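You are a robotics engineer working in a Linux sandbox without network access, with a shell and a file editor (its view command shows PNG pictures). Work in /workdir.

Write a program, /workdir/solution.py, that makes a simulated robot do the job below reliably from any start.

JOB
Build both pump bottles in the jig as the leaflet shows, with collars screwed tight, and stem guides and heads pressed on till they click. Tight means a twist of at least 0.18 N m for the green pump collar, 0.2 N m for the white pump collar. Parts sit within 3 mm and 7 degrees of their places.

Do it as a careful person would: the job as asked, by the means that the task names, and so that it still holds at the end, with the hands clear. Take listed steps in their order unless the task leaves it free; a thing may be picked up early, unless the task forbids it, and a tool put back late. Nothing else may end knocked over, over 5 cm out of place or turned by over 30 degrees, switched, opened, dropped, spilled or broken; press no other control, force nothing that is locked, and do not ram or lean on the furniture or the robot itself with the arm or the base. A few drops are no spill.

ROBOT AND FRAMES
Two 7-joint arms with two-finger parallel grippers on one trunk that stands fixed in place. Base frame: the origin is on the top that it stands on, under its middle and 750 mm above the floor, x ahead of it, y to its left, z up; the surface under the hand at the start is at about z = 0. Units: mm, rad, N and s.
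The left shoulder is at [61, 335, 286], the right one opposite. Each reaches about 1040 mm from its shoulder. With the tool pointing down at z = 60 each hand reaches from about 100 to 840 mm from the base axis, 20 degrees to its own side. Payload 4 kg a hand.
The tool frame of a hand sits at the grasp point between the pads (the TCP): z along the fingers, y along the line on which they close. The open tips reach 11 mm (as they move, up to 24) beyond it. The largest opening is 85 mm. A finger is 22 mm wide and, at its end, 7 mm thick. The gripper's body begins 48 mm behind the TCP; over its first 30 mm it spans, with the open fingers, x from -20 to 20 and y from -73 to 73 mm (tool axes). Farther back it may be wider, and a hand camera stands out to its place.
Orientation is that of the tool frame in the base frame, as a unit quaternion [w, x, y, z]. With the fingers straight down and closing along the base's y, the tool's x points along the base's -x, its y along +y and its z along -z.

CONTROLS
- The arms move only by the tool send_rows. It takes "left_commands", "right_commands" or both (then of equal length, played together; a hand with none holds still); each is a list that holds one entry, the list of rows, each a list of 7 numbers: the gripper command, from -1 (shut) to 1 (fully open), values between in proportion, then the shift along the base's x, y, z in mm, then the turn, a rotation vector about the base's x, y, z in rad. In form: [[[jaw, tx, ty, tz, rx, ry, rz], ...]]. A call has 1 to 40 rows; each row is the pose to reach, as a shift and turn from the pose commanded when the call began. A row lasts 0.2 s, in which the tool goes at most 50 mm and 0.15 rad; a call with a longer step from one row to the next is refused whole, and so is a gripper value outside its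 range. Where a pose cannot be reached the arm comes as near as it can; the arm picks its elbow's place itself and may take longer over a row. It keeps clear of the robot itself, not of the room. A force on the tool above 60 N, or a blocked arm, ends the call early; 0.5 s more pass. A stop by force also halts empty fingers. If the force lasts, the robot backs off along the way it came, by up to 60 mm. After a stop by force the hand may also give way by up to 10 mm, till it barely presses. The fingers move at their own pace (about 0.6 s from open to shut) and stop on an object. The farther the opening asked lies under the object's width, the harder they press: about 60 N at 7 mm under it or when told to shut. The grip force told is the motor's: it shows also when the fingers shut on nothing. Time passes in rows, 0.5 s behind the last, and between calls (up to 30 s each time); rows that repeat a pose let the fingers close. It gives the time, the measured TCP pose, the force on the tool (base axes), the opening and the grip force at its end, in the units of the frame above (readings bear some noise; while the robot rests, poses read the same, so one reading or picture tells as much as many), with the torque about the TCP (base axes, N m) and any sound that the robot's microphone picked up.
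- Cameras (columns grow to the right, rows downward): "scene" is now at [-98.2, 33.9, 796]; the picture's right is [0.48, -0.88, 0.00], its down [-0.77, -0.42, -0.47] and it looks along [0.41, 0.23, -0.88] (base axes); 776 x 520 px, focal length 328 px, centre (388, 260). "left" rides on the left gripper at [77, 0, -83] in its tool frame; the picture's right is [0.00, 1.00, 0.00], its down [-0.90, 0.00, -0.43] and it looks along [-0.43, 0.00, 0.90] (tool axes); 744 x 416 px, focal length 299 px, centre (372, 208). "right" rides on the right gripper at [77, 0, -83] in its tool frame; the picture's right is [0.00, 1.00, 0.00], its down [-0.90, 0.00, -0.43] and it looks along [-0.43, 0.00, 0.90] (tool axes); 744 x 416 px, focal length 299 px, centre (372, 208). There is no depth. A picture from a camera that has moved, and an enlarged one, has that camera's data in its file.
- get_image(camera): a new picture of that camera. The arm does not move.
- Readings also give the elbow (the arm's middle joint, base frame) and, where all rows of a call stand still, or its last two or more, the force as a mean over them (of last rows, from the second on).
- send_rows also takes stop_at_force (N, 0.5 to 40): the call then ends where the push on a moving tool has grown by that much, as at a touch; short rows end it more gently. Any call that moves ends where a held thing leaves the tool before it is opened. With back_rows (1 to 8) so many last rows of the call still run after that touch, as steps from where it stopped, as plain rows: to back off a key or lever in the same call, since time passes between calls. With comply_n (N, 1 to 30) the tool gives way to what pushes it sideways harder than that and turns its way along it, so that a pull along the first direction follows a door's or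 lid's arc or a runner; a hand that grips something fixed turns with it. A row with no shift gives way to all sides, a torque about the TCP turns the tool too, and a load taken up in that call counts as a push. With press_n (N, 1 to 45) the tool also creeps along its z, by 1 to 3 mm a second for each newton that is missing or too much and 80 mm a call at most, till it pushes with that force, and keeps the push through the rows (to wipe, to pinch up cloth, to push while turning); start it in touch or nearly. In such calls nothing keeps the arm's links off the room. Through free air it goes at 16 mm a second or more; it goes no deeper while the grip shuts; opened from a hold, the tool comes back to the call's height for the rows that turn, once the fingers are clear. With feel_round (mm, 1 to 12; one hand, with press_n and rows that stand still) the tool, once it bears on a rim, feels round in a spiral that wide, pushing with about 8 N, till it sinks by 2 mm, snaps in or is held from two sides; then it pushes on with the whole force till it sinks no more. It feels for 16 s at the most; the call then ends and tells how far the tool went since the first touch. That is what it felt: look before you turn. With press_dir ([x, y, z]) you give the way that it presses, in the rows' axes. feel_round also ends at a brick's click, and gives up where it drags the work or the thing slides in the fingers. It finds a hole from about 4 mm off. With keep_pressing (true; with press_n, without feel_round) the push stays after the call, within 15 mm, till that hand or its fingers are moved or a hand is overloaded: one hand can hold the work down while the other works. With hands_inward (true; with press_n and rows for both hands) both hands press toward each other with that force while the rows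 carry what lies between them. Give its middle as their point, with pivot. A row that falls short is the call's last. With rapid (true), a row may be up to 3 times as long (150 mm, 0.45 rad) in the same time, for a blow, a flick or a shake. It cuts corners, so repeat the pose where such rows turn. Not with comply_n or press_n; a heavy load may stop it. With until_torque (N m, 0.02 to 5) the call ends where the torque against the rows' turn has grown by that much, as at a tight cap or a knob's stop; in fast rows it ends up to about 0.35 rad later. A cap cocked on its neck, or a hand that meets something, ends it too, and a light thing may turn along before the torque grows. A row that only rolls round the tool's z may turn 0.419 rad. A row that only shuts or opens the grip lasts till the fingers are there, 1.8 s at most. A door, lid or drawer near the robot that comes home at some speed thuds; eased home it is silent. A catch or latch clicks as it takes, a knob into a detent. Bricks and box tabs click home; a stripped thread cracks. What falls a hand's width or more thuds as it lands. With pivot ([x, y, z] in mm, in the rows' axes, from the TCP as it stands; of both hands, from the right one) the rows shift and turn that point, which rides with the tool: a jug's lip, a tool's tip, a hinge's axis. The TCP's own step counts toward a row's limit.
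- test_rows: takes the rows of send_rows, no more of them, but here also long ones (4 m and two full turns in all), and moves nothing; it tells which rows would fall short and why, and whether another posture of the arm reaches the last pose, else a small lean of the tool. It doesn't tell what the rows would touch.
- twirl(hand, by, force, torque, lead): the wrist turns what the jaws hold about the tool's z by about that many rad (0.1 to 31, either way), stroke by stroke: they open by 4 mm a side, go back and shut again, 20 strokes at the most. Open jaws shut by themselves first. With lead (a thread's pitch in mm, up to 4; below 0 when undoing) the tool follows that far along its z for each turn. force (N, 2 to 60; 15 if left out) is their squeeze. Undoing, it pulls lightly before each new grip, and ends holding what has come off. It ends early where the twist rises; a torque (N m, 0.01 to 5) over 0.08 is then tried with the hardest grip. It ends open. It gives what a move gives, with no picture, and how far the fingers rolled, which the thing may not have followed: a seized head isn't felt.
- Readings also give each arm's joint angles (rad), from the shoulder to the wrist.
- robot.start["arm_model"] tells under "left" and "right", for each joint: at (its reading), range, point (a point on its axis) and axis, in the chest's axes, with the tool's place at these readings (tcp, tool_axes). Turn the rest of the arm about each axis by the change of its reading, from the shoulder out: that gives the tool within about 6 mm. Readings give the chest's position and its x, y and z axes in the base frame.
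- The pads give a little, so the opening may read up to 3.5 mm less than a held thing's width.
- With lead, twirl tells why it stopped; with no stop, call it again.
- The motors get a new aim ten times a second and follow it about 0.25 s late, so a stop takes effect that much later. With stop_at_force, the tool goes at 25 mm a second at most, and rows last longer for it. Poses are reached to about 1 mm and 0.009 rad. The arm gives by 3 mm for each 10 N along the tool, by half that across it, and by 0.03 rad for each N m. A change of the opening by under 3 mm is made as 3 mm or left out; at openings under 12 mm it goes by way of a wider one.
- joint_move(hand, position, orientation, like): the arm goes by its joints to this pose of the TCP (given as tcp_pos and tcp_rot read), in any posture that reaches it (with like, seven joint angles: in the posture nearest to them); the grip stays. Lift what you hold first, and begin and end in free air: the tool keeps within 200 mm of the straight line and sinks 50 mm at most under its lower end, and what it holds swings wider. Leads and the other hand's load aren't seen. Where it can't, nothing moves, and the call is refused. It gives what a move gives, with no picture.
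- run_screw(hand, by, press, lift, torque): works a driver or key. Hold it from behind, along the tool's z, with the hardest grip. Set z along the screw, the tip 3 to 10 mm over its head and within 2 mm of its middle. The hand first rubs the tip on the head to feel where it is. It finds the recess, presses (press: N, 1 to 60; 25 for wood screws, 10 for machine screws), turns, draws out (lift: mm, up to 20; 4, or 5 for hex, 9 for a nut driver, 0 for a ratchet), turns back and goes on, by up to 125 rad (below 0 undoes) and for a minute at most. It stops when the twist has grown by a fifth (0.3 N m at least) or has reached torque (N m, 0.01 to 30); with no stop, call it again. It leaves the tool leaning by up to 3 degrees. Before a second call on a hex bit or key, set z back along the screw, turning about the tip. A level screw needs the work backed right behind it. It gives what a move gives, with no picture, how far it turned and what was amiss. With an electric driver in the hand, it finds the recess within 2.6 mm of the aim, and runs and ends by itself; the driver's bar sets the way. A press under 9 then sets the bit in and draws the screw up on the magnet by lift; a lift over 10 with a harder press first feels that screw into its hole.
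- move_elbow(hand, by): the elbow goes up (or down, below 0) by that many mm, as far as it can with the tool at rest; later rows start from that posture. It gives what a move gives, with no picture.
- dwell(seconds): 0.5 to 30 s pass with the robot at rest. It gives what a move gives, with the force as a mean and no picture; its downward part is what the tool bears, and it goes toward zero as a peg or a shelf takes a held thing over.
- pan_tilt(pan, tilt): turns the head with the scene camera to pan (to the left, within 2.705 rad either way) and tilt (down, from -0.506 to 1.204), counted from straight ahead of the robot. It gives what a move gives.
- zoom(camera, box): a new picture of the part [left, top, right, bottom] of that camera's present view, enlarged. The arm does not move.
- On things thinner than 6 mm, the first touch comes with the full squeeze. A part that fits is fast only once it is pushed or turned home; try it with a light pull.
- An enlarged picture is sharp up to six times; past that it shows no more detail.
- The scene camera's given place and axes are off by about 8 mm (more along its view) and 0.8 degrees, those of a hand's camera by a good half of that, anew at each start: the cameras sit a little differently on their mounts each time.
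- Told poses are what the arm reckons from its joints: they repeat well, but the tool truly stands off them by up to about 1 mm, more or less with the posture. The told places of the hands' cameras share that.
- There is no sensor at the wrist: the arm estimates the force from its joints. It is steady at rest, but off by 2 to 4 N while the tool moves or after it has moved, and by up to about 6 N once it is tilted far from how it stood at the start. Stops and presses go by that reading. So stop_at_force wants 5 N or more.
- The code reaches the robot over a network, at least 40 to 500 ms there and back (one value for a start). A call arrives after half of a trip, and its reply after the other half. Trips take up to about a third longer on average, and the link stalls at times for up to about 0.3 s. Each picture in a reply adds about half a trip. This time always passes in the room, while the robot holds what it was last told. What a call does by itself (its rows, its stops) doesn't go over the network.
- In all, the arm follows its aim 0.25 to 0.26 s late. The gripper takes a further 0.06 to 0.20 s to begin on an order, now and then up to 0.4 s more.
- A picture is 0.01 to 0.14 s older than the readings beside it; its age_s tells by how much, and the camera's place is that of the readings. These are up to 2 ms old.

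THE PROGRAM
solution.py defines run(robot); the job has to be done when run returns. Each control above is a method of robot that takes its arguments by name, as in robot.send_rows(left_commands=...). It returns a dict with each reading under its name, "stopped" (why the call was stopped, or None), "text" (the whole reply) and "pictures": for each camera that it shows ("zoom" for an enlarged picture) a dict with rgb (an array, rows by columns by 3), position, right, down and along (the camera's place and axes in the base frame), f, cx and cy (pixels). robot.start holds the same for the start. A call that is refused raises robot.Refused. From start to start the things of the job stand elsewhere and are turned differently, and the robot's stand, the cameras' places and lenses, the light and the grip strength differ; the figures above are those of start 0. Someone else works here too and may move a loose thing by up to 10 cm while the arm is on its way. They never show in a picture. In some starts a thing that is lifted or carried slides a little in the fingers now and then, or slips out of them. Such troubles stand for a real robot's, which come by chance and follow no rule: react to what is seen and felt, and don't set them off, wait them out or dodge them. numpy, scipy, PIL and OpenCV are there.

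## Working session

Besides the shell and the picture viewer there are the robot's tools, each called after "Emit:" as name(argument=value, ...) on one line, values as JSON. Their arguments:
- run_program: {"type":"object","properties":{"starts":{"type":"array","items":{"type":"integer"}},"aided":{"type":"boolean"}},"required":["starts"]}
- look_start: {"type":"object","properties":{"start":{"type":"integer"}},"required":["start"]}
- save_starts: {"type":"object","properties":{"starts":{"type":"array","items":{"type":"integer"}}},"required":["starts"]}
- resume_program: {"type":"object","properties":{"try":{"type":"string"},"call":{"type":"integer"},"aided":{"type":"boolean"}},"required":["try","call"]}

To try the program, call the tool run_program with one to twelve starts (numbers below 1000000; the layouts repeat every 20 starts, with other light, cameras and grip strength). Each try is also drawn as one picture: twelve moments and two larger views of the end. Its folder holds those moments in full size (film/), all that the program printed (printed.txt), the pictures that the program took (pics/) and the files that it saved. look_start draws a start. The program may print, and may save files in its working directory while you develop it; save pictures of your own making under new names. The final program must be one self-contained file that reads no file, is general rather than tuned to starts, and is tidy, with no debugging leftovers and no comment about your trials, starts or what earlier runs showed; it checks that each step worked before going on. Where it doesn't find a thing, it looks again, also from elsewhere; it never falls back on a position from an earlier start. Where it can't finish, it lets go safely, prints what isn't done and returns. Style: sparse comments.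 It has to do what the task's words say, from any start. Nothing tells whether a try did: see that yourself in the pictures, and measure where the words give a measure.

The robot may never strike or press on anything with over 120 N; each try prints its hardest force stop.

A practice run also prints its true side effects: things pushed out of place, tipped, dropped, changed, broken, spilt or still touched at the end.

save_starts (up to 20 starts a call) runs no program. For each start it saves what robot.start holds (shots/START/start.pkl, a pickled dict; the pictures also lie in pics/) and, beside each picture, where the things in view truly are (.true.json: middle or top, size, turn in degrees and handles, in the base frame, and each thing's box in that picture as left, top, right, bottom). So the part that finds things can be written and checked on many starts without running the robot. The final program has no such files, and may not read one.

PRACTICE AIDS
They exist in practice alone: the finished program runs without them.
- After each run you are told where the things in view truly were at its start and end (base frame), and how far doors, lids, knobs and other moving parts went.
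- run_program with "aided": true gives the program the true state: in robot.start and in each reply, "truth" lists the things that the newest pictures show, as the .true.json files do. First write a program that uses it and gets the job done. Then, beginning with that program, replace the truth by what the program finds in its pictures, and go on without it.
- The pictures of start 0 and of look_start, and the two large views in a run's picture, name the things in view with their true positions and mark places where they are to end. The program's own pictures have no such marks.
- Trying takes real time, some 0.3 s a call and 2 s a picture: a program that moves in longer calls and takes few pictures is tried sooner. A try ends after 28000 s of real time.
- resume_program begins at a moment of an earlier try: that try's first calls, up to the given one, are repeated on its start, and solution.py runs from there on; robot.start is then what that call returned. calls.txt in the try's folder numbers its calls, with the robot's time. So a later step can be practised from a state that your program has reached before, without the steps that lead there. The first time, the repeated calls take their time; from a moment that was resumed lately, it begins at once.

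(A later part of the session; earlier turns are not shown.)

Emit:
run_program(starts=[440,452,443,445,447,450,453,454,455,456,457,458], aided=true)

```text
start 440: the program ran to its end; ended at 1913 s after 764 calls; force stops 0; side effects: none; picture: runs/037_start440/film.png
truly, at the start (base frame, mm): empty blue bottle middle [312.0, 334.0, 61.0], turned 77.0 degrees; pump chamber middle [323.0, 485.0, 78.0], turned 0.0 degrees; pump spring middle [273.0, 36.0, 21.0], turned 19.0 degrees; pump piston middle [216.0, 50.0, 33.0], turned 152.0 degrees; pump chamber middle [323.0, 415.0, 78.0], turned 0.0 degrees; pump spring middle [226.0, -14.0, 15.0], turned -84.0 degrees; pump piston middle [131.0, 119.0, 33.0], turned -24.0 degrees; green pump collar middle [312.0, -25.0, 9.0], turned 109.0 degrees; green stem guide middle [306.0, 98.0, 12.0], turned 3.0 degrees; green spout head middle [348.0, 52.0, 23.0], turned -87.0 degrees; white pump collar middle [266.0, 96.0, 15.0], turned 3.0 degrees; white stem guide middle [215.0, 110.0, 12.0], turned 175.0 degrees; white spout head middle [345.0, 112.0, 23.0], turned -87.0 degrees; green pump head middle [667.0, 449.0, 160.0], slid to -0.0 (shut 0.0, open 11.0); dust cap middle [644.0, 531.0, 108.0], turned -106.0 degrees; green pump swivel middle [667.0, 446.0, 136.0], turned to 0.0 degrees (shut 0.0, open 90.0)
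truly, at the end (base frame, mm): empty blue bottle middle [179.0, 297.0, 69.0], turned 110.0 degrees; pump chamber middle [178.0, 203.0, 79.0], turned -29.0 degrees; empty brown bottle middle [178.0, 203.0, 69.0], turned 145.0 degrees; pump chamber middle [179.0, 297.0, 79.0], turned 16.0 degrees; pump piston middle [178.0, 203.0, 140.0], turned -35.0 degrees; green pump collar middle [179.0, 297.0, 124.0], turned -173.0 degrees; green stem guide middle [179.0, 297.0, 140.0], turned -27.0 degrees; green spout head middle [179.0, 309.0, 170.0], turned -90.0 degrees; white pump collar middle [178.0, 203.0, 124.0], turned 161.0 degrees; white stem guide middle [178.0, 203.0, 140.0], turned 175.0 degrees; white spout head middle [178.0, 215.0, 170.0], turned -90.0 degrees
truly, parts that move: green pump head slides from 0 (shut) to 11 (open) mm: -0 at the start, -0 to -0 on the way, -0 at the end; green pump swivel turns from 0 (shut) to 90 (open) degrees: 0 at the start, 0 to 0 on the way, 0 at the end; black spray button slides from 0 (shut) to 6 (open) mm: -0 at the start, -0 to -0 on the way, -0 at the end
Both pumps are built.
[765 1913s] cpu 465

start 452: the program ran to its end; ended at 2063 s after 866 calls; force stops 0; side effects: none; picture: runs/037_start452/film.png
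truly, at the start (base frame, mm): empty blue bottle middle [235.0, 394.0, 67.0], turned -26.0 degrees; pump chamber middle [310.0, 471.0, 78.0], turned -5.0 degrees; pump spring middle [249.0, 63.0, 21.0], turned -125.0 degrees; pump piston middle [307.0, 16.0, 33.0], turned -52.0 degrees; empty brown bottle middle [244.0, 492.0, 67.0], turned -51.0 degrees; pump chamber middle [304.0, 401.0, 78.0], turned -5.0 degrees; pump spring middle [268.0, 138.0, 7.0], turned -8.0 degrees; pump piston middle [136.0, 128.0, 27.0], turned -18.0 degrees; green pump collar middle [245.0, -22.0, 9.0], turned 48.0 degrees; green stem guide middle [156.0, -25.0, 6.0], turned -116.0 degrees; green spout head middle [204.0, 47.0, 17.0], turned -71.0 degrees; white pump collar middle [309.0, 62.0, 15.0], turned -170.0 degrees; white stem guide middle [319.0, -28.0, 6.0], turned 25.0 degrees; white spout head middle [323.0, 124.0, 17.0], turned -62.0 degrees; pump leaflet middle [539.0, 121.0, 133.0], turned -76.0 degrees; pump parts board middle [252.0, 60.0, 10.0], turned -90.0 degrees
truly, at the end (base frame, mm): empty blue bottle middle [179.0, 297.0, 69.0], turned 0.0 degrees; pump chamber middle [178.0, 204.0, 79.0], turned 24.0 degrees; pump spring middle [179.0, 297.0, 104.0], turned 80.0 degrees; pump piston middle [178.0, 203.0, 140.0], turned -57.0 degrees; empty brown bottle middle [178.0, 204.0, 69.0], turned -144.0 degrees; pump chamber middle [178.0, 297.0, 79.0], turned 30.0 degrees; pump spring middle [177.0, 204.0, 104.0], turned -130.0 degrees; green pump collar middle [179.0, 297.0, 124.0], turned 59.0 degrees; green stem guide middle [178.0, 297.0, 140.0], turned 152.0 degrees; green spout head middle [178.0, 309.0, 170.0], turned -90.0 degrees; white pump collar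 middle [178.0, 204.0, 124.0], turned -20.0 degrees; white stem guide middle [178.0, 204.0, 140.0], turned 40.0 degrees; white spout head middle [178.0, 215.0, 170.0], turned -90.0 degrees
truly, parts that move: black spray button slides from 0 (shut) to 6 (open) mm: -0 at the start, -0 to -0 on the way, -0 at the end; green pump head slides from 0 (shut) to 11 (open) mm: -0 at the start, -0 to -0 on the way, -0 at the end; green pump swivel turns from 0 (shut) to 90 (open) degrees: 0 at the start, 0 to 0 on the way, 0 at the end; pink spray button slides from 0 (shut) to 6 (open) mm: -0 at the start, -0 to -0 on the way, -0 at the end
Both pumps are built.
[867 2063s] cpu 542

start 443: the program ran to its end; ended at 1322 s after 650 calls; force stops 0; side effects: none; picture: runs/037_start443/film.png
truly, at the start (base frame, mm): empty blue bottle middle [405.0, 377.0, 61.0], turned -163.0 degrees; pump chamber middle [373.0, 535.0, 78.0], turned 0.0 degrees; pump spring middle [236.0, 187.0, 7.0], turned 0.0 degrees; pump piston middle [360.0, 101.0, 33.0], turned 83.0 degrees; empty brown bottle middle [257.0, 508.0, 67.0], turned 17.0 degrees; pump chamber middle [373.0, 465.0, 78.0], turned 0.0 degrees; pump spring middle [261.0, 113.0, 21.0], turned 76.0 degrees; pump piston middle [189.0, 39.0, 27.0], turned 24.0 degrees; green pump collar middle [322.0, 75.0, 15.0], turned 0.0 degrees; green stem guide middle [362.0, 135.0, 12.0], turned 0.0 degrees; green spout head middle [238.0, 14.0, 11.0], turned 95.0 degrees; white pump collar middle [322.0, 135.0, 15.0], turned 0.0 degrees; white stem guide middle [326.0, 33.0, 6.0], turned -82.0 degrees; white spout head middle [404.0, 168.0, 11.0], turned 89.0 degrees; dust cap middle [345.0, -198.0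, 112.0], turned 40.0 degrees; black spray button middle [345.0, -198.0, 113.0], slid to -0.0 (shut 0.0, open 6.0)
truly, at the end (base frame, mm): empty blue bottle middle [229.0, 346.0, 69.0], turned -133.0 degrees; pump chamber middle [229.0, 253.0, 79.0], turned -57.0 degrees; pump piston middle [229.0, 346.0, 140.0], turned 167.0 degrees; empty brown bottle middle [229.0, 252.0, 69.0], turned -28.0 degrees; pump chamber middle [229.0, 347.0, 79.0], turned -13.0 degrees; pump piston middle [229.0, 253.0, 140.0], turned 33.0 degrees; green pump collar middle [229.0, 346.0, 124.0], turned 148.0 degrees; green stem guide middle [229.0, 347.0, 140.0], turned 15.0 degrees; green spout head middle [229.0, 359.0, 170.0], turned -90.0 degrees; white pump collar middle [229.0, 252.0, 124.0], turned 130.0 degrees; white stem guide middle [229.0, 253.0, 140.0], turned -80.0 degrees; white spout head middle [229.0, 265.0, 170.0], turned -90.0 degrees
truly, parts that move: black spray button slides from 0 (shut) to 6 (open) mm: -0 at the start, -0 to -0 on the way, -0 at the end; green pump head slides from 0 (shut) to 11 (open) mm: -0 at the start, -0 to -0 on the way, -0 at the end
Both pumps are built.
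[651 1322s] cpu 241

start 445: the program ran to its end; ended at 1574 s after 658 calls; force stops 0; side effects: none; picture: runs/037_start445/film.png
truly, at the start (base frame, mm): empty blue bottle middle [169.0, 313.0, 65.0], turned 175.0 degrees; pump chamber middle [365.0, 385.0, 78.0], turned 5.0 degrees; pump spring middle [237.0, -114.0, 15.0], turned 134.0 degrees; pump piston middle [221.0, -31.0, 33.0], turned 98.0 degrees; empty brown bottle middle [207.0, 398.0, 67.0], turned 91.0 degrees; pump chamber middle [371.0, 315.0, 78.0], turned 5.0 degrees; pump spring middle [244.0, 20.0, 21.0], turned 53.0 degrees; pump piston middle [257.0, -27.0, 33.0], turned 29.0 degrees; green pump collar middle [397.0, -122.0, 9.0], turned -145.0 degrees; green stem guide middle [357.0, -10.0, 12.0], turned -4.0 degrees; green spout head middle [393.0, -61.0, 23.0], turned -94.0 degrees; white pump collar middle [317.0, -8.0, 15.0], turned -4.0 degrees; white stem guide middle [310.0, -46.0, 12.0], turned -94.0 degrees; white spout head middle [397.0, -1.0, 23.0], turned -94.0 degrees; dust cap middle [655.0, 451.0, 108.0], turned -82.0 degrees; white spray button middle [655.0, 451.0, 109.0], slid to -0.0 (shut 0.0, open 6.0)
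truly, at the end (base frame, mm): empty blue bottle middle [229.0, 197.0, 69.0], turned 169.0 degrees; pump chamber middle [228.0, 104.0, 79.0], turned -11.0 degrees; pump piston middle [228.0, 103.0, 140.0], turned 108.0 degrees; empty brown bottle middle [228.0, 103.0, 69.0], turned 105.0 degrees; pump chamber middle [229.0, 197.0, 79.0], turned 52.0 degrees; green pump collar middle [229.0, 197.0, 124.0], turned 24.0 degrees; green stem guide middle [229.0, 197.0, 140.0], turned 45.0 degrees; green spout head middle [229.0, 209.0, 170.0], turned -90.0 degrees; white pump collar middle [228.0, 103.0, 124.0], turned 118.0 degrees; white stem guide middle [228.0, 104.0, 140.0], turned -49.0 degrees; white spout head middle [228.0, 115.0, 170.0], turned -90.0 degrees
truly, parts that move: white spray button slides from 0 (shut) to 6 (open) mm: -0 at the start, -0 to -0 on the way, -0 at the end; pink spray button slides from 0 (shut) to 6 (open) mm: -0 at the start, -0 to -0 on the way, -0 at the end; black spray button slides from 0 (shut) to 6 (open) mm: -0 at the start, -0 to -0 on the way, -0 at the end
Both pumps are built.
[659 1574s] cpu 328

start 447: the program ran to its end; ended at 2022 s after 863 calls; force stops 0; side effects: none; picture: runs/037_start447/film.png
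truly, at the start (base frame, mm): empty blue bottle middle [199.0, 401.0, 67.0], turned -79.0 degrees; pump chamber middle [374.0, 478.0, 78.0], turned -6.0 degrees; pump spring middle [268.0, 10.0, 21.0], turned 40.0 degrees; pump piston middle [303.0, 28.0, 33.0], turned 111.0 degrees; empty brown bottle middle [245.0, 495.0, 67.0], turned 82.0 degrees; pump chamber middle [367.0, 408.0, 78.0], turned -6.0 degrees; pump spring middle [307.0, -19.0, 7.0], turned -177.0 degrees; pump piston middle [276.0, 118.0, 33.0], turned 178.0 degrees; green pump collar middle [204.0, -25.0, 9.0], turned -62.0 degrees; green stem guide middle [282.0, 84.0, 12.0], turned 2.0 degrees; green spout head middle [402.0, 37.0, 23.0], turned -90.0 degrees; white pump collar middle [322.0, 85.0, 15.0], turned 0.0 degrees; white stem guide middle [346.0, -7.0, 10.0], turned -92.0 degrees; white spout head middle [242.0, 91.0, 17.0], turned 89.0 degrees; chamber board middle [296.0, 451.0, 64.0], turned -96.0 degrees; green pump head middle [704.0, 450.0, 160.0], slid to -0.0 (shut 0.0, open 11.0)
truly, at the end (base frame, mm): empty blue bottle middle [229.0, 297.0, 69.0], turned -85.0 degrees; pump chamber middle [229.0, 298.0, 79.0], turned -4.0 degrees; empty brown bottle middle [228.0, 202.0, 69.0], turned 23.0 degrees; pump chamber middle [229.0, 202.0, 79.0], turned -45.0 degrees; green pump collar middle [229.0, 297.0, 124.0], turned -8.0 degrees; green stem guide middle [229.0, 298.0, 140.0], turned 44.0 degrees; green spout head middle [229.0, 310.0, 170.0], turned -87.0 degrees; white pump collar middle [228.0, 202.0, 124.0], turned 164.0 degrees; white stem guide middle [229.0, 202.0, 140.0], turned -59.0 degrees; white spout head middle [229.0, 214.0, 170.0], turned -90.0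 degrees
truly, parts that move: green pump head slides from 0 (shut) to 11 (open) mm: -0 at the start, -0 to -0 on the way, -0 at the end; black spray button slides from 0 (shut) to 6 (open) mm: -0 at the start, -0 to -0 on the way, -0 at the end; pink spray button slides from 0 (shut) to 6 (open) mm: -0 at the start, -0 to -0 on the way, -0 at the end
Both pumps are built.
[864 2022s] cpu 547

start 450: the program ran to its end; ended at 2404 s after 975 calls; force stops 0; side effects: none; picture: runs/037_start450/film.png
truly, at the start (base frame, mm): empty blue bottle middle [354.0, 446.0, 67.0], turned 164.0 degrees; pump chamber middle [430.0, 528.0, 78.0], turned 3.0 degrees; valve ball middle [252.0, 135.0, 17.0], turned 0.0 degrees; pump spring middle [261.0, 25.0, 15.0], turned 98.0 degrees; pump piston middle [370.0, 167.0, 33.0], turned -31.0 degrees; empty brown bottle middle [335.0, 525.0, 67.0], turned 3.0 degrees; pump chamber middle [434.0, 458.0, 78.0], turned 3.0 degrees; valve ball middle [252.0, 75.0, 17.0], turned 0.0 degrees; pump spring middle [404.0, 190.0, 7.0], turned 0.0 degrees; pump piston middle [271.0, 184.0, 6.0], turned 109.0 degrees; green pump collar middle [434.0, 27.0, 9.0], turned -86.0 degrees; green stem guide middle [412.0, 135.0, 12.0], turned 0.0 degrees; green spout head middle [452.0, 87.0, 23.0], turned -90.0 degrees; white pump collar middle [322.0, 35.0, 12.0], turned -168.0 degrees; white stem guide middle [379.0, 41.0, 10.0], turned -34.0 degrees; white spout head middle [325.0, 92.0, 17.0], turned -20.0 degrees
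truly, at the end (base frame, mm): empty blue bottle middle [277.0, 348.0, 69.0], turned 149.0 degrees; pump chamber middle [278.0, 254.0, 79.0], turned -12.0 degrees; pump piston middle [276.0, 348.0, 140.0], turned -45.0 degrees; empty brown bottle middle [278.0, 254.0, 69.0], turned -12.0 degrees; pump chamber middle [277.0, 348.0, 79.0], turned -17.0 degrees; valve ball middle [326.0, 267.0, 37.0], turned 66.0 degrees; pump spring middle [280.0, 255.0, 104.0], turned 15.0 degrees; pump piston middle [278.0, 254.0, 140.0], turned -12.0 degrees; green pump collar middle [277.0, 348.0, 124.0], turned 107.0 degrees; green stem guide middle [277.0, 348.0, 140.0], turned -30.0 degrees; green spout head middle [276.0, 360.0, 170.0], turned -90.0 degrees; white pump collar middle [278.0, 254.0, 124.0], turned -30.0 degrees; white stem guide middle [278.0, 254.0, 140.0], turned -38.0 degrees; white spout head middle [278.0, 266.0, 170.0], turned -90.0 degrees
Both pumps are built.
[976 2404s] cpu 800

start 453: the program ran to its end; ended at 1419 s after 654 calls; force stops 0; side effects: green pump ball on the floor; picture: runs/037_start453/film.png
truly, at the start (base frame, mm): empty blue bottle middle [310.0, 413.0, 67.0], turned -108.0 degrees; pump chamber middle [395.0, 495.0, 78.0], turned 2.0 degrees; valve ball middle [252.0, 85.0, 17.0], turned 0.0 degrees; pump spring middle [316.0, 61.0, 21.0], turned 133.0 degrees; pump piston middle [247.0, 145.0, 22.0], turned 63.0 degrees; empty brown bottle middle [227.0, 495.0, 67.0], turned -98.0 degrees; pump chamber middle [397.0, 425.0, 78.0], turned 2.0 degrees; valve ball middle [252.0, 25.0, 17.0], turned 0.0 degrees; pump spring middle [362.0, 121.0, 21.0], turned 17.0 degrees; pump piston middle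 [283.0, -12.0, 27.0], turned -108.0 degrees; green pump collar middle [335.0, -18.0, 9.0], turned -26.0 degrees; green stem guide middle [404.0, -22.0, 6.0], turned -162.0 degrees; green spout head middle [452.0, 37.0, 23.0], turned -90.0 degrees; white pump collar middle [368.0, 32.0, 15.0], turned 168.0 degrees; white stem guide middle [412.0, 25.0, 12.0], turned 0.0 degrees; white spout head middle [452.0, 97.0, 23.0], turned -90.0 degrees
truly, at the end (base frame, mm): empty blue bottle middle [278.0, 298.0, 69.0], turned -124.0 degrees; pump chamber middle [279.0, 203.0, 79.0], turned -36.0 degrees; empty brown bottle middle [278.0, 203.0, 69.0], turned -130.0 degrees; pump chamber middle [278.0, 298.0, 79.0], turned -9.0 degrees; pump spring middle [278.0, 299.0, 104.0], turned 17.0 degrees; green pump collar middle [278.0, 298.0, 124.0], turned 128.0 degrees; green stem guide middle [278.0, 298.0, 140.0], turned -161.0 degrees; green spout head middle [278.0, 310.0, 170.0], turned -90.0 degrees; white pump collar middle [278.0, 203.0, 124.0], turned -34.0 degrees; white stem guide middle [279.0, 203.0, 140.0], turned -1.0 degrees; white spout head middle [278.0, 215.0, 170.0], turned -90.0 degrees
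Both pumps are built.
[655 1419s] cpu 269

start 454: the program ran to its end; ended at 2128 s after 770 calls; force stops 0; side effects: none; picture: runs/037_start454/film.png
truly, at the start (base frame, mm): empty blue bottle middle [415.0, 339.0, 61.0], turned 87.0 degrees; pump chamber middle [423.0, 485.0, 78.0], turned 0.0 degrees; valve ball middle [252.0, 85.0, 17.0], turned 0.0 degrees; pump spring middle [279.0, 4.0, 21.0], turned -102.0 degrees; pump piston middle [248.0, 52.0, 33.0], turned -66.0 degrees; empty brown bottle middle [323.0, 468.0, 67.0], turned 16.0 degrees; pump chamber middle [423.0, 415.0, 78.0], turned 0.0 degrees; valve ball middle [252.0, 25.0, 17.0], turned 0.0 degrees; pump spring middle [292.0, 85.0, 21.0], turned 0.0 degrees; pump piston middle [316.0, 144.0, 21.0], turned -143.0 degrees; green pump collar middle [323.0, 49.0, 15.0], turned -80.0 degrees; green stem guide middle [412.0, 85.0, 12.0], turned 0.0 degrees; green spout head middle [452.0, 37.0, 23.0], turned -90.0 degrees; white pump collar middle [363.0, 105.0, 15.0], turned -59.0 degrees; white stem guide middle [411.0, 128.0, 10.0], turned -86.0 degrees; white spout head middle [394.0, -20.0, 11.0], turned 94.0 degrees
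truly, at the end (base frame, mm): empty blue bottle middle [277.0, 297.0, 69.0], turned 84.0 degrees; pump chamber middle [277.0, 203.0, 79.0], turned -12.0 degrees; empty brown bottle middle [277.0, 203.0, 69.0], turned 2.0 degrees; pump chamber middle [277.0, 297.0, 79.0], turned -23.0 degrees; pump piston middle [276.0, 204.0, 140.0], turned -67.0 degrees; green pump collar middle [277.0, 297.0, 124.0], turned 63.0 degrees; green stem guide middle [277.0, 297.0, 140.0], turned -15.0 degrees; green spout head middle [277.0, 309.0, 170.0], turned -90.0 degrees; white pump collar middle [277.0, 203.0, 124.0], turned 90.0 degrees; white stem guide middle [277.0, 203.0, 140.0], turned -116.0 degrees; white spout head middle [276.0, 216.0, 170.0], turned -90.0 degrees
Both pumps are built.
[771 2128s] cpu 744

start 455: the program ran to its end; ended at 1504 s after 640 calls; force stops 0; side effects: none; picture: runs/037_start455/film.png
truly, at the start (base frame, mm): empty blue bottle middle [232.0, 415.0, 67.0], turned 94.0 degrees; pump chamber middle [356.0, 480.0, 78.0], turned -9.0 degrees; valve ball middle [252.0, 85.0, 17.0], turned 0.0 degrees; pump spring middle [236.0, 112.0, 21.0], turned 115.0 degrees; pump piston middle [302.0, -27.0, 27.0], turned 10.0 degrees; empty brown bottle middle [251.0, 510.0, 67.0], turned 78.0 degrees; pump chamber middle [345.0, 410.0, 78.0], turned -9.0 degrees; valve ball middle [252.0, 25.0, 17.0], turned 0.0 degrees; pump spring middle [322.0, 7.0, 21.0], turned -160.0 degrees; pump piston middle [375.0, 16.0, 33.0], turned 161.0 degrees; green pump collar middle [447.0, -22.0, 9.0], turned 155.0 degrees; green stem guide middle [412.0, 85.0, 12.0], turned 0.0 degrees; green spout head middle [452.0, 37.0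, 23.0], turned -90.0 degrees; white pump collar middle [230.0, -19.0, 9.0], turned 53.0 degrees; white stem guide middle [420.0, 128.0, 10.0], turned -116.0 degrees; white spout head middle [332.0, 114.0, 17.0], turned -112.0 degrees
truly, at the end (base frame, mm): empty blue bottle middle [279.0, 297.0, 69.0], turned 63.0 degrees; pump chamber middle [278.0, 203.0, 79.0], turned -26.0 degrees; empty brown bottle middle [278.0, 204.0, 69.0], turned 32.0 degrees; pump chamber middle [279.0, 296.0, 79.0], turned -30.0 degrees; green pump collar middle [279.0, 297.0, 124.0], turned 19.0 degrees; green stem guide middle [279.0, 296.0, 140.0], turned -15.0 degrees; green spout head middle [279.0, 309.0, 170.0], turned -90.0 degrees; white pump collar middle [278.0, 204.0, 124.0], turned -155.0 degrees; white stem guide middle [278.0, 203.0, 140.0], turned 1.0 degrees; white spout head middle [279.0, 216.0, 170.0], turned -90.0 degrees
Both pumps are built.
[641 1504s] cpu 269

start 456: the program ran to its end; ended at 1399 s after 698 calls; force stops 0; side effects: none; picture: runs/037_start456/film.png
truly, at the start (base frame, mm): empty blue bottle middle [235.0, 436.0, 64.0], turned 132.0 degrees; pump chamber middle [443.0, 481.0, 78.0], turned -5.0 degrees; valve ball middle [252.0, 85.0, 17.0], turned 0.0 degrees; pump spring middle [323.0, -9.0, 15.0], turned -167.0 degrees; pump piston middle [325.0, 55.0, 33.0], turned 71.0 degrees; empty brown bottle middle [377.0, 489.0, 67.0], turned 68.0 degrees; pump chamber middle [436.0, 412.0, 78.0], turned -5.0 degrees; valve ball middle [252.0, 25.0, 17.0], turned 0.0 degrees; pump spring middle [359.0, -15.0, 15.0], turned 4.0 degrees; pump piston middle [445.0, 101.0, 33.0], turned -169.0 degrees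; green pump collar middle [405.0, 52.0, 15.0], turned -96.0 degrees; green stem guide middle [379.0, 128.0, 10.0], turned 88.0 degrees; green spout head middle [452.0, 37.0, 23.0], turned -90.0 degrees; white pump collar middle [308.0, 100.0, 15.0], turned 71.0 degrees; white stem guide middle [272.0, -27.0, 6.0], turned 170.0 degrees; white spout head middle [410.0, -32.0, 11.0], turned 116.0 degrees
truly, at the end (base frame, mm): empty blue bottle middle [279.0, 298.0, 69.0], turned 46.0 degrees; pump chamber middle [279.0, 203.0, 79.0], turned -112.0 degrees; pump piston middle [279.0, 203.0, 140.0], turned 90.0 degrees; empty brown bottle middle [279.0, 204.0, 69.0], turned -55.0 degrees; pump chamber middle [279.0, 297.0, 79.0], turned -30.0 degrees; pump spring middle [280.0, 298.0, 104.0], turned 56.0 degrees; pump piston middle [280.0, 297.0, 140.0], turned -168.0 degrees; green pump collar middle [279.0, 298.0, 124.0], turned 100.0 degrees; green stem guide middle [279.0, 297.0, 140.0], turned 73.0 degrees; green spout head middle [279.0, 309.0, 170.0], turned -90.0 degrees; white pump collar middle [279.0, 204.0, 124.0], turned -133.0 degrees; white stem guide middle [279.0, 203.0, 140.0], turned 156.0 degrees; white spout head middle [279.0, 215.0, 170.0], turned -90.0 degrees
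Both pumps are built.
[699 1399s] cpu 242

start 457: the program ran to its end; ended at 1449 s after 623 calls; force stops 0; side effects: none; picture: runs/037_start457/film.png
truly, at the start (base frame, mm): empty blue bottle middle [280.0, 423.0, 67.0], turned -5.0 degrees; pump chamber middle [430.0, 483.0, 78.0], turned -5.0 degrees; valve ball middle [252.0, 85.0, 17.0], turned 0.0 degrees; pump spring middle [290.0, -25.0, 15.0], turned -103.0 degrees; pump piston middle [338.0, 54.0, 33.0], turned -86.0 degrees; empty brown bottle middle [335.0, 492.0, 67.0], turned -5.0 degrees; pump chamber middle [424.0, 413.0, 78.0], turned -5.0 degrees; valve ball middle [252.0, 25.0, 17.0], turned 0.0 degrees; pump spring middle [245.0, 53.0, 21.0], turned 25.0 degrees; pump piston middle [301.0, 37.0, 33.0], turned -54.0 degrees; green pump collar middle [337.0, -25.0, 9.0], turned 174.0 degrees; green stem guide middle [373.0, 57.0, 12.0], turned 169.0 degrees; green spout head middle [452.0, 37.0, 23.0], turned -90.0 degrees; white pump collar middle [334.0, 126.0, 14.0], turned -2.0 degrees; white stem guide middle [391.0, 117.0, 12.0], turned -69.0 degrees; white spout head middle [452.0, 97.0, 23.0], turned -90.0 degrees
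truly, at the end (base frame, mm): empty blue bottle middle [277.0, 297.0, 69.0], turned -35.0 degrees; pump chamber middle [278.0, 204.0, 79.0], turned -18.0 degrees; empty brown bottle middle [278.0, 204.0, 69.0], turned -21.0 degrees; pump chamber middle [277.0, 297.0, 79.0], turned -20.0 degrees; green pump collar middle [277.0, 297.0, 124.0], turned -41.0 degrees; green stem guide middle [277.0, 297.0, 140.0], turned 170.0 degrees; green spout head middle [277.0, 309.0, 170.0], turned -90.0 degrees; white pump collar middle [278.0, 204.0, 124.0], turned 100.0 degrees; white stem guide middle [278.0, 204.0, 140.0], turned -69.0 degrees; white spout head middle [277.0, 216.0, 170.0], turned -90.0 degrees
Both pumps are built.
[624 1448s] cpu 236

start 458: the program ran to its end; ended at 2194 s after 828 calls; force stops 0; side effects: none; picture: runs/037_start458/film.png
truly, at the start (base frame, mm): empty blue bottle middle [346.0, 406.0, 67.0], turned 176.0 degrees; pump chamber middle [412.0, 475.0, 78.0], turned -7.0 degrees; pump spring middle [298.0, 99.0, 21.0], turned -86.0 degrees; pump piston middle [403.0, -23.0, 27.0], turned -126.0 degrees; empty brown bottle middle [305.0, 515.0, 67.0], turned -150.0 degrees; pump chamber middle [404.0, 406.0, 78.0], turned -7.0 degrees; valve ball middle [249.0, 32.0, 17.0], turned 4.0 degrees; pump spring middle [452.0, -27.0, 15.0], turned -158.0 degrees; pump piston middle [302.0, 62.0, 33.0], turned -40.0 degrees; green pump collar middle [345.0, 54.0, 15.0], turned -10.0 degrees; green stem guide middle [289.0, 2.0, 10.0], turned 28.0 degrees; green spout head middle [448.0, 58.0, 23.0], turned -86.0 degrees; white pump collar middle [337.0, 123.0, 15.0], turned -41.0 degrees; white stem guide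 middle [392.0, 98.0, 12.0], turned 69.0 degrees; white spout head middle [444.0, 118.0, 23.0], turned -86.0 degrees; pump parts board middle [347.0, 74.0, 10.0], turned -86.0 degrees
truly, at the end (base frame, mm): empty blue bottle middle [277.0, 297.0, 69.0], turned 144.0 degrees; pump chamber middle [279.0, 204.0, 79.0], turned -20.0 degrees; pump spring middle [278.0, 205.0, 104.0], turned -66.0 degrees; pump piston middle [279.0, 204.0, 140.0], turned -61.0 degrees; empty brown bottle middle [278.0, 204.0, 69.0], turned 165.0 degrees; pump chamber middle [277.0, 297.0, 79.0], turned -28.0 degrees; pump spring middle [277.0, 296.0, 104.0], turned -178.0 degrees; pump piston middle [277.0, 297.0, 140.0], turned -3.0 degrees; green pump collar middle [277.0, 297.0, 124.0], turned 159.0 degrees; green stem guide middle [277.0, 297.0, 140.0], turned 25.0 degrees; green spout head middle [277.0, 310.0, 170.0], turned -90.0 degrees; white pump collar middle [278.0, 204.0, 124.0], turned 62.0 degrees; white stem guide middle [279.0, 204.0, 140.0], turned 69.0 degrees; white spout head middle [279.0, 216.0, 170.0], turned -90.0 degrees
truly, parts that move: pink spray button slides from 0 (shut) to 6 (open) mm: -0 at the start, -0 to -0 on the way, -0 at the end
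Both pumps are built.
[829 2194s] cpu 369
```

```bash
cd /workdir; for d in runs/037_*; do echo "== ${d##*start}"; sed -n '/DROP/,/take spring/p' $d/out.txt | grep -E "DROP|BALL|found|take|shove|set down|cannot|not where|met some|no free|bore|not stayed" | grep -v "take spring" | sed -E 's/^\[([0-9]+) [0-9]+s\] +/\1 /; s/ \[0\. 0\. 1\.\]//; s/ cost / /; s/slant /s/; s/ 21.8 / /; s/  +/ /g' | cut -c1-75 | awk '{printf "%s | ", $0}' | cut -c1-1500; echo; done
```

```text
== 440
157 DROP ball [144.8 89.01 101.7 ] | 186 found ball [386.14 364.5 -0. ] 1.0 | 193 take ball right 4.6 s0.00 [149.21 30.47 13.1 ] [ 0.67 0.49 -0. -0. -0.  | 207 bore ball 1.04 | 207 BALLDONE | 207 shove ball 6.277739614556343 left [-24.59 -91.76 0. ] [ 0.2 0.74 0.64 0 | 222 found ball [393.69 346.82 -0. ] 1.0 | 222 shove ball 6.609091843534195 right [ -0. -95. 0.] [ 0.24 0.89 0.39 0.1  | the fingers met something on their way to the ball | 232 shove ball 8.237413698794477 left [-24.59 -91.76 0. ] [ 0.2 0.74 0.64 0 | 236 refused it found no way there; nothing moved | 250 found ball [395.53 322.58 -0. ] 1.0 | 250 shove ball 7.692041526917904 right [ -0. -95. 0.] [-0.65 -0.65 -0.39 0. | 267 found ball [403.75 262.1 -0. ] 0.86 | 273 take ball left 9.9 s0.30 [403.48 261.18 -0. ] [-0.27 -0.92 -0. 0. -0. 0 | the fingers met something on their way to the ball | 288 take ball right 11.8 s0.30 [402.58 261.94 -0. ] [-0.9 0.76 0. -0. 0. 0. | 294 DROP ball [355.03 249.05 161.21] | 306 found ball [356.02 249.42 -0. ] 1.0 | 313 take ball right 2.8 s0.00 [355.59 248.53 -0. ] [-0.44 -0.89 -0. 0. 0. 0 | 327 bore ball 0.98 | 327 BALLDONE | 

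== 443
136 DROP ball [207.56 169.55 160.6 ] | 147 found ball [208.42 170.46 6. ] 1.0 | 153 take ball right 3.4 s0.00 [207.73 170.19 6. ] [-0.68 -0.28 -0. 0. 0. 0. | 168 bore ball 1.02 | 168 BALLDONE | 174 take ball right 3.3 s0.00 [203.52 75.32 13.1 ] [-0.61 0.39 0. 0. -0. 0. | 180 DROP ball [206.2 76.22 149.5 ] | 193 found ball [165.32 57.14 -0. ] 1.0 | 199 take ball right 2.8 s0.00 [164.43 56.76 0. ] [-0.88 -0.39 0. -0. -0. 0. | 213 bore ball 0.95 | 213 BALLDONE | 

== 445
139 DROP ball [201.39 0.76 160.4 ] | 151 found white collar [332.66 -12.85 6.02] 0.68 | 151 found ball [397.98 145.13 -0. ] 1.0 | 157 take ball right 2.2 s0.00 [397.63 144.42 -0. ] [-0.35 -0.72 -0. -0. -0. | 171 bore ball 1.04 | 171 BALLDONE | 177 take ball right 3.3 s0.00 [197.26 0.08 13.1 ] [-0.03 -0.96 0. -0. -0. 0 | 183 DROP ball [195.57 -0.11 127. ] | the ball cannot be found | 264 BALLLOST | 

== 447
139 DROP ball [201.08 84.89 101. ] | 188 found ball [480.38 157.37 0. ] 0.56 | 194 take ball right 3.3 s0.00 [201.89 25.68 13.1 ] [-0.3 0.07 -0. -0. -0. - | 208 bore ball 0.98 | 208 BALLDONE | 214 take ball right 8.5 s0.30 15.8 [479.87 156.01 -0. ] [-0.51 -1.36 -0. -0 | the fingers met something on their way to the ball | 227 take ball left 9.3 s0.30 [480.75 156.75 -0. ] [ 0.88 0.74 0. -0. 0. -0. | the fingers met something on their way to the ball | 232 shove ball 5.52118951025671 right [ -0. -95. 0.] [-0.26 -0.97 0. 0.62 - | 247 found ball [484.75 137.66 -0. ] 1.0 | 247 shove ball 5.827636877296687 left [ -0. -95. 0.] [ 0.24 0.89 0.39 0.1 0 | 263 found ball [493.3 91.42 -0. ] 1.0 | 263 shove ball 6.217905032610586 left [ -0. -95. 0.] [-0.65 -0.65 -0.39 0.2 | 279 found ball [501.64 63.04 -0. ] 0.71 | 279 shove ball 6.198950431920202 right [-47.5 82.27 0. ] [-0.38 0.66 -0.64  | the fingers met something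 on their way to the ball | 293 take ball right 14.5 s0.30 15.8 [501.61 62. -0. ] [-0.03 -1.04 -0. -0.  | the fingers met something on their way to the ball | 306 take ball left 16.8 s0.30 15.8 [502.51 62.6 0. ] [ 0.9 0.6 0. -0. 0. -0 | 312 DROP ball [502.15 60.86 142.9 ] | 325 found ball [502.14 60.99 -0. ] 1.0 | 325 shove ball 6.724207478184631 right [ -0. -95. 0.] [-0.65 -0.65 -0.39 0. | 339 found ball [511.79 47.04 -0. ] 0.81 | 339 shove ball 6.241220426913482 left [ -0. -95. 0.] [ 0.71 -0.71 0. 0.46 0 | 355 found ball [511.99 46.7 -0. ] 0.86 | 355 shove ball 6.786997822648

== 450
151 DROP ball [272.48 289.6 161.1 ] | 157 bore ball 0.37 | 165 found ball [272.73 289.53 32. ] 1.0 | 172 take ball right 4.5 s0.00 [252.04 135.48 13.1 ] [ 0.31 -0.51 -0. 0. 0.  | 186 bore ball 1.03 | 186 BALLDONE | 186 shove ball 19.59813976821077 left [45.88 12.29 0. ] [ 0.74 0.2 -0.64 -0 | 201 found ball [287.26 284.83 32. ] 1.0 | the ball cannot be gripped | 207 bore ball 0.36 | 216 found ball [287.38 285.28 32. ] 1.0 | the ball cannot be gripped | 221 bore ball 0.37 | 230 found ball [287.38 285.49 32. ] 1.0 | the ball cannot be gripped | 235 bore ball 0.36 | 244 found ball [287.38 285.64 32. ] 1.0 | the ball cannot be gripped | 249 bore ball 0.37 | 258 found ball [287.56 285.84 32. ] 1.0 | the ball cannot be gripped | 263 bore ball 0.38 | 272 found ball [287.56 285.69 32. ] 0.85 | the ball cannot be gripped | 277 bore ball 0.37 | 286 found ball [287.22 285.91 32. ] 0.7 | 286 shove ball 20.269375017921877 left [ 45.88 -12.29 0. ] [-0.74 0.2 0.64  | 309 found ball [326.38 267.21 32. ] 0.66 | 316 take ball left 4.6 s0.30 [327.59 267.65 32. ] [1.21 0.43 0. 0. 0. 0. ]  | 322 DROP ball [326.79 267.2 139.8 ] | 323 BALLLOST | 

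== 452
142 DROP ball [157.48 124.96 160.6 ] | 154 found ball [248.08 126.39 0. ] 1.0 | 160 take ball right 3.8 s0.00 [152.44 24.81 13.1 ] [ 0.17 0.52 -0. -0. -0.  | 174 bore ball 1.01 | 174 BALLDONE | 174 shove spring 5.399227108474262 right [91.76 24.59 0. ] [-0.5 -0.87 0. 0 | 188 found spring [316.1 126.2 6.8] [ 0.72 0.69 -0. ] 0.68 | 194 take ball right 4.9 s0.00 [249.46 125.78 0. ] [ 1.38 -0.61 0. -0. 0. 0. | the ball is not where it was | 213 found ball [264.82 126.01 0. ] 1.0 | 219 take ball right 5.5 s0.00 [264.51 126.11 -0. ] [-0.31 0.1 -0. -0. 0. 0. | 225 DROP ball [208.99 170.41 160.6 ] | 230 bore ball 0.35 | 246 found green guide [145.17 -64.67 0.01] 0.94 | 246 found ball [171.79 -94.91 -0. ] 1.0 | 252 take ball right 3.4 s0.00 [171.57 -93.63 0. ] [-0.23 1.28 0. 0. 0. 0. ] | 266 bore ball 1.01 | 266 BALLDONE | 

== 453
135 DROP ball [252.06 25.17 119.1 ] | 148 found ball [223.22 -68.09 -0. ] 1.0 | 155 take ball left 3.0 s0.00 [224.43 -67.92 -0. ] [ 1.22 0.17 -0. 0. -0. 0. | 169 bore ball 1.03 | 169 BALLDONE | 176 take ball right 3.8 s0.00 [252.59 84.93 13.1 ] [-0.43 -0.7 0. -0. -0. 0 | 182 DROP ball [252.76 83.97 124.4 ] | the ball cannot be found | 265 BALLLOST | 

== 454
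134 DROP ball [250.23 26.27 138.9 ] | 147 found white head [408.99 -11.5 9.29] [ 0.89 -0.43 0.16] 0.79 | 147 found ball [383.32 -15.66 -0. ] 1.0 | 153 take ball right 3.4 s0.00 15.8 [383.7 -15.31 -0. ] [ 0.38 0.35 -0. -0.  | 167 bore ball 1.05 | 167 BALLDONE | 173 take ball right 3.9 s0.00 [252.83 84.81 13.1 ] [ 0.35 0.06 0. -0. -0. 0 | 179 DROP ball [267.66 156.91 161.7 ] | 184 bore ball 0.36 | 237 found ball [ 229.4 -198.23 0. ] 1.0 | 237 shove ball 9.646053074526733 right [-47.5 -82.27 0. ] [-0. 0.76 -0.64 0 | 251 found ball [ 229.66 -200.48 -0. ] 1.0 | the ball cannot be gripped | 262 found ball [ 229.66 -200.43 -0. ] 1.0 | the ball cannot be gripped | 272 found ball [ 229.66 -200.34 -0. ] 1.0 | the ball cannot be gripped | 282 found ball [ 229.66 -200.57 0. ] 1.0 | the ball cannot be gripped | 292 found ball [ 229.66 -200.4 -0. ] 0.85 | the ball cannot be gripped | 302 found ball [ 229.66 -200.57 -0. ] 0.7 | the ball cannot be gripped | 302 BALLLOST | 

== 455
138 DROP ball [265.57 171.59 160.7 ] | 151 found ball [301.67 130.81 0. ] 1.0 | 157 take ball right 3.2 s0.00 [252.47 85.11 13.1 ] [-0.23 -0.26 -0. 0. 0. - | 171 bore ball 1.04 | 171 BALLDONE | 178 take ball right 6.6 s0.30 [301.71 130.69 -0. ] [ 0.04 -0.11 -0. -0. -0. | 184 DROP ball [301.78 130.02 115.9 ] | 196 found ball [302.34 129.88 -0. ] 1.0 | 203 take ball left 6.8 s0.30 [301.39 131.37 -0. ] [-0.95 1.49 -0. -0. 0. 0. | 217 bore ball 1.0 | 217 BALLDONE | 

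== 456
174 DROP ball [268.47 196.17 160.8 ] | 185 found ball [150.27 143.22 -0. ] 1.0 | 192 take ball right 3.0 s0.00 [151.2 143.75 -0. ] [ 0.92 0.54 -0. 0. -0. 0. | 206 bore ball 1.06 | 206 BALLDONE | 212 take ball right 3.2 s0.00 [252.08 84.69 13.1 ] [ 0.54 -0.86 -0. 0. -0.  | 218 DROP ball [251.96 83.13 121.7 ] | 230 found ball [150.66 174.83 -0. ] 1.0 | 236 take ball right 2.2 s0.00 [151.52 174.35 0. ] [ 0.86 -0.48 0. 0. -0. 0. | 250 bore ball 1.01 | 250 BALLDONE | 

== 457
155 DROP ball [257.52 95.28 161.2 ] | 167 found ball [257.98 96.61 6. ] 0.87 | 173 take ball right 3.2 s0.00 [252.43 84.76 13.1 ] [ 0.68 0.46 0. 0. 0. -0. | 187 bore ball 1.0 | 187 BALLDONE | 193 take ball right 4.0 s0.00 [258.5 94.54 6. ] [ 0.52 -2.07 -0. -0. -0. 0. | 199 DROP ball [260.92 94.93 110.7 ] | 211 found ball [260.67 95.56 6. ] 0.88 | 217 take ball right 4.4 s0.00 [260.57 94.14 6. ] [-0.1 -1.42 -0. 0. -0. 0.  | 231 bore ball 0.98 | 231 BALLDONE | 

== 458
135 DROP ball [268.86 224.18 161.1 ] | 222 take ball right 3.2 s0.00 [246.21 92.78 13.1 ] [-0.32 -0.04 -0. 0. 0. - | 236 bore ball 1.02 | 236 BALLDONE | 289 found ball [325.29 109.81 6. ] 0.5 | 295 take white collar right 1.5 s0.00 42.1 [337.56 124.33 6.03] [ 0.31 -0.0 | 305 set down white collar [438.9 230.5 0.4] [438.09 229.81 0. ] | 313 take ball right 10.6 s0.00 15.8 [323.75 106.35 6. ] [-1.55 -3.46 -0. 0. | the ball is not where it was | the ball cannot be found | 393 BALLLOST | 
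```

```bash
cd /workdir && cat tmp/tr.py; python3 -m tmp.tr "valve ball" 037_start445 037_start458 037_start447 037_start454 037_start440 2>&1 | cut -c1-900; echo; for s in 445 458; do sed -n '/DROP/,/BALLLOST/p' runs/037_start$s/out.txt | grep -E "DROP|strays|board|camera|arm" | sed -E 's/np.float32//g; s/array//g; s/  +/ /g' | cut -c1-170 | tail -20; echo; done
```

```text
from tmp.rp import *
# python3 -m tmp.tr name RUN... : true places over time
name=sys.argv[1]
for run in sys.argv[2:]:
    r=Replay(run); seen={}
    for i,l in enumerate(r.all):
        if not isinstance(l[2],str):
            for t in l[2].get('truth') or []:
                if name in t['name']: seen.setdefault((t['name'],tuple(np.round(vec(*t['centre'])/4)),),[t['centre'],t.get('tilt'),t.get('yaw')]).append(i)
    print(run)
    for k,v in seen.items():
        if v[0][2]<135 or len(v)>8: print('  ',k[0],np.round(v[0],1),v[1] and round(v[1]),v[2] and round(v[2]),'calls',v[3],'-',v[-1],'n',len(v)-3)
037_start445
   valve ball [197.   1.  17.] 0 -4 calls 12 - 179 n 48
   valve ball [193. -59.  17.] 0 -4 calls 12 - 135 n 35
   valve ball [193. -59.  43.] 0 -4 calls 136 - 136 n 1
   valve ball [346.  69.   5.] 121 -67 calls 139 - 139 n 1
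   valve ball [395. 141.   5.] 99 -44 calls 140 - 140 n 1
   valve ball [398. 145.   5.] 35 15 calls 141 - 159 n 15
   valve ball [398. 145.  30.] 35 15 calls 160 - 160 n 1
   valve ball [228. 197.  89.] 27 32 calls 167 - 322 n 27
   valve ball [197.   0.  43.] 0 -4 calls 180 - 180 n 1
   valve ball [195.   0. 131.] 0 -4 calls 182 - 182 n 1
   valve ball [487. 109.   5.] 71 -35 calls 183 - 183 n 1
   valve ball [501. 219.   5.] 48 2 calls 184 - 184 n 1
   valve ball [503. 235.   5.] 127 -37 calls 185 - 654 n 32
037_start458
   valve ball [249.  32.  17.] 0 4 calls 0 - 131 n 132
   valve ball [245.  92.  17.] 0 4 calls 8 - 119 n 40
   valve ball [250.  32.  43.] 4 3 calls 132 - 132 n 1
   valve ball [138. 339.   5.] 146 102 calls 135 - 135 n 1
   valve ball [ 71. 407.   5.] 35 35 calls 136 - 828 n 693
   valve ball [246.  92.  17.] 0 4 calls 141 - 224 n 43
   valve ball [246.  93.  43.] 2 3 calls 225 - 225 n 1
   valve ball [278. 298.  89.] 3 -40 calls 232 - 451 n 29
037_start447
   valve ball [202.  85.  17.] 0 0.0 calls 5 - 134 n 37
   valve ball [202.  25.  17.] 0 0.0 calls 12 - 196 n 65
   valve ball [202.  86.  18.] 15 1 calls 135 - 135 n 1
   valve ball [203.  85.  43.] 15 1 calls 136 - 136 n 1
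   valve ball [201.  85. 106.] 15 1 calls 138 - 138 n 1
   valve ball [362. 136.   5.] 93 144 calls 139 - 139 n 1
   valve ball [477. 155.   5.] 152 -158 calls 140 - 140 n 1
   valve ball [480. 156.   5.] 156 -159 calls 141 - 235 n 62
   valve ball [202.  26.  43.] 0 0.0 calls 197 - 197 n 1
   valve ball [228. 297.  89.] 2 -16 calls 204 - 450 n 23
   valve ball [484. 136.   5.] 38 149 calls 236 - 250 n 15
   valve ball [493.  90.   5.] 120 -154 calls 251 - 266 n 16
   valve ball [502.  62.   5.] 102 -172 calls 267 - 307 n 41
   valve ball [502.  61.   5.] 99 -168 calls 308 - 308 n 1
   valve ball [501.  61.  30.] 99 -168 calls 309 - 309 n 1
   valve ball [501.  60.   5.] 99 -168 calls 312 - 327 n 16
   valve ball [512.  46.   5.] 104 -147 calls 328 - 357 n 30
   valve ball [505.  81.   5.] 61 -95 calls 358 - 389 n 32
037_start454
   valve ball [252.  85.  17.] 0 0.0 calls 0 - 175 n 176
   valve ball [252.  25.  17.] 0 0.0 calls 0 - 130 n 131
   valve ball [252.  25.  42.] 0 0.0 calls 131 - 131 n 1
   valve ball [383. -15.   5.] 85 29 calls 134 - 155 n 22
   valve ball [384. -15.  30.] 90 31 calls 156 - 156 n 1
   valve ball [277. 297.  89.] 90 108 calls 163 - 770 n 593
   valve ball [253.  85.  43.] 1 1 calls 176 - 176 n 1
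   valve ball [ 267. -164.    5.] 169 -1 calls 179 - 179 n 1
   valve ball [ 233. -196.    5.] 99 134 calls 180 - 239 n 60
   valve ball [ 230. -204.    4.] 99 -116 calls 240 - 240 n 1
   valve ball [ 232. -201.    5.] 90 -102 calls 241 - 770 n 529
   valve ball [278. 297.  89.] 88 102 calls 468 - 628 n 14
037_start440
   valve ball [146.  90.  17.] 0 3 calls 5 - 152 n 27
   valve ball [149.  30.  17.] 0 3 calls 11 - 195 n 39
   valve ball [146.  91.  18.] 2 3 calls 153 - 153 n 1
   valve ball [146.  90.  43.] 2 3 calls 154 - 154 n 1
   valve ball [145.  90. 106.] 2 3 calls 156 - 156 n 1
   valve ball [312. 222.   5.] 129 -11 calls 157 - 157 n 1
   valve ball [388. 349.   5.] 114 119 calls 158 - 158 n 1
   valve ball [385. 364.   5.] 72 -96 calls 159 - 188 n 13
   valve ball [149.  30.  42.] 0 3 calls 196 - 196 n 1
   valve ball [178. 296.  89.] 14 31 calls 203 - 349 n 15
   valve ball [392. 347.   5.] 81 144 calls 215 - 238 n 23
   valve ball [395. 322.   5.] 15 -114 calls 239 - 254 n 16
   valve ball [403. 259.   5.] 87 -172 calls 255 - 255 n 1
   valve ball [403. 262.   5.] 51 162 calls 256 - 290 n 35
   valve ball [404. 262.  29.] 52 162 calls 291 - 291 n 1
   valve ball [356. 249.   5.] 52 162 calls 294 - 315 n 22
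   valve ball [356. 249.  30.] 52 162 calls 316 - 316 n 1
   valve ball [178. 203.  89.] 57 -147 calls 323 - 407 n 22

[195 504s] strays [(([116.77, 130.62, 0. ]), (0.3)), (([ 403.4, -146.3, -0. ]), (0.21)), (([ 284.73, -150.11, -0. ]), (0.21)), (([ -14.4 , -133.03, -0. ]), (0.19)), (([ 3
[203 536s] board [295.1 -31.08 0. ] 0.91 -3.5
[203 536s] warmth -0.281
[203 536s] strays [(([ 295.78, -197.92, 0. ]), (0.25)), (([ 122.17, -192.08, -0. ]), (0.21)), (([ 135.93, -208.85, -0. ]), (0.18)), (([106.63, 106.15, -0. ]), (0.17)), ((
[212 570s] board [ 8.1 -100.08 0. ] 0.0 -12.000000000000002
[212 570s] strays [(([456.81, -4.65, -0. ]), (0.3)), (([244.6 , 129.92, 32. ]), (0.27)), (([398.71, 18.92, 6. ]), (0.24)), (([116.34, 302. , -0. ]), (0.19)), (([68.27, 10
[221 602s] board [294.1 -32.08 0. ] 0.9 -3.5
[221 602s] warmth -0.287
[221 602s] strays [(([ 293.64, -198.62, -0. ]), (0.28)), (([ 121.86, -192.05, -0. ]), (0.26)), (([122.47, 104.84, -0. ]), (0.2)), (([199.6 , 83.99, 32. ]), (0.16)), (([ -
[229 630s] board [297.1 -32.08 0. ] 0.91 -3.5
[229 630s] warmth -0.284
[229 630s] strays [(([ 296.73, -198.46, 0. ]), (0.25)), (([ 407.4 , -211.56, -0. ]), (0.16)), (([ 320.25, -170.4 , -0. ]), (0.15)), (([330.78, 94.72, -0. ]), (0.13)), (([
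[237 654s] board [ 48.1 -412.08 0. ] 0.0 -12.000000000000002
[237 654s] strays [(([106.5 , -18.67, -0. ]), (0.23)), (([ 140.22, -231.86, -0. ]), (0.22)), (([ 149.91, -332.21, -0. ]), (0.2)), (([156.04, -0.86, -0. ]), (0.18)), (([23
[246 682s] board [38.1 74.92 0. ] 0.0 -12.000000000000002
[246 682s] strays [(([264.64, 473.05, -0. ]), (0.15)), (([403.89, 279.48, -0. ]), (0.15)), (([135.51, 193.45, -0. ]), (0.14)), (([321.77, 172.2 , -0. ]), (0.14)), (([373.
[254 705s] board [-151.9 -40.08 0. ] 0.0 -12.000000000000002
[254 705s] strays [(([279.6 , 258.92, -0. ]), (0.22)), (([47.1 , 78.26, -0. ]), (0.22)), (([97.65, 59.6 , -0. ]), (0.22)), (([-61.86, 53.42, -0. ]), (0.18)), (([171.38, 3
[264 733s] board [-110. -380. 0.] 0.0 -12.000000000000002
[264 733s] strays [(([ -66.2 , -240.76, 0. ]), (0.23)), (([ 0.23, -264.58, -0. ]), (0.2)), (([ -69.06, -267.16, -0. ]), (0.19)), (([99.63, 53.84, -0. ]), (0.18)), (([ 138

[332 1003s] board [348.09 75.81 0. ] 0.87 4.0
[332 1003s] warmth -0.282
[332 1003s] strays [(([174.13, 207.06, -0. ]), (0.23)), (([345.67, -95.97, -0. ]), (0.22)), (([157.52, 207.31, -0. ]), (0.2)), (([461.42, -84.62, -0. ]), (0.18)), (([369.
[341 1033s] board [58.09 -0.19 0. ] 0.0 -12.000000000000002
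[341 1033s] strays [(([478.57, 129.77, -0. ]), (0.24)), (([330.59, 360.55, -0. ]), (0.23)), (([ 98.24, 410.1 , -0. ]), (0.23)), (([215.5 , 334.28, -0. ]), (0.22)), (([156
[350 1069s] board [346.09 74.81 0. ] 0.91 4.0
[350 1069s] warmth -0.284
[350 1069s] strays [(([ 190.06, -126.87, 0. ]), (0.35)), (([343.69, -96.87, -0. ]), (0.22)), (([171.62, -89.72, 0. ]), (0.19)), (([ 143.64, -106.74, -0. ]), (0.18)), (([3
[358 1097s] board [349.09 74.81 0. ] 0.88 4.0
[358 1097s] warmth -0.282
[358 1097s] strays [(([559.01, 28.81, -0. ]), (0.31)), (([325.62, -99.01, -0. ]), (0.23)), (([559.36, -68.56, -0. ]), (0.18)), (([348.26, -99.2 , -0. ]), (0.14)), (([277.
[366 1123s] board [348.09 73.81 0. ] 0.85 4.0
[366 1123s] warmth -0.291
[366 1123s] strays [(([447.09, 39.31, 6. ]), (0.28)), (([328.37, 109.17, 6. ]), (0.28)), (([507.52, 94.39, -0. ]), (0.25)), (([157.06, 82.25, -0. ]), (0.23)), (([534.22, 
[375 1157s] board [ 88.09 174.81 0. ] 0.0 -12.000000000000002
[375 1157s] strays [(([156.22, 458.81, -0. ]), (0.3)), (([279.76, 330.09, 32. ]), (0.29)), (([297.06, 325.31, 32. ]), (0.23)), (([187.38, 292.85, 0. ]), (0.22)), (([331.3
[383 1186s] board [-101.91 59.81 0. ] 0.0 -12.000000000000002
[383 1186s] strays [(([155.23, 444.31, -0. ]), (0.28)), (([-48.41, 124.81, -0. ]), (0.21)), (([153.34, 457.81, -0. ]), (0.19)), (([112.66, 145.51, -0. ]), (0.15)), (([165
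[393 1218s] board [-110. -380. 0.] 0.0 -12.000000000000002
[393 1218s] strays [(([ 94.52, -268.9 , -0. ]), (0.24)), (([ 6.73, -222.18, -0. ]), (0.23)), (([ -52.58, -234.52, -0. ]), (0.21)), (([ -54.8 , -129.59, -0. ]), (0.2)), ((
```

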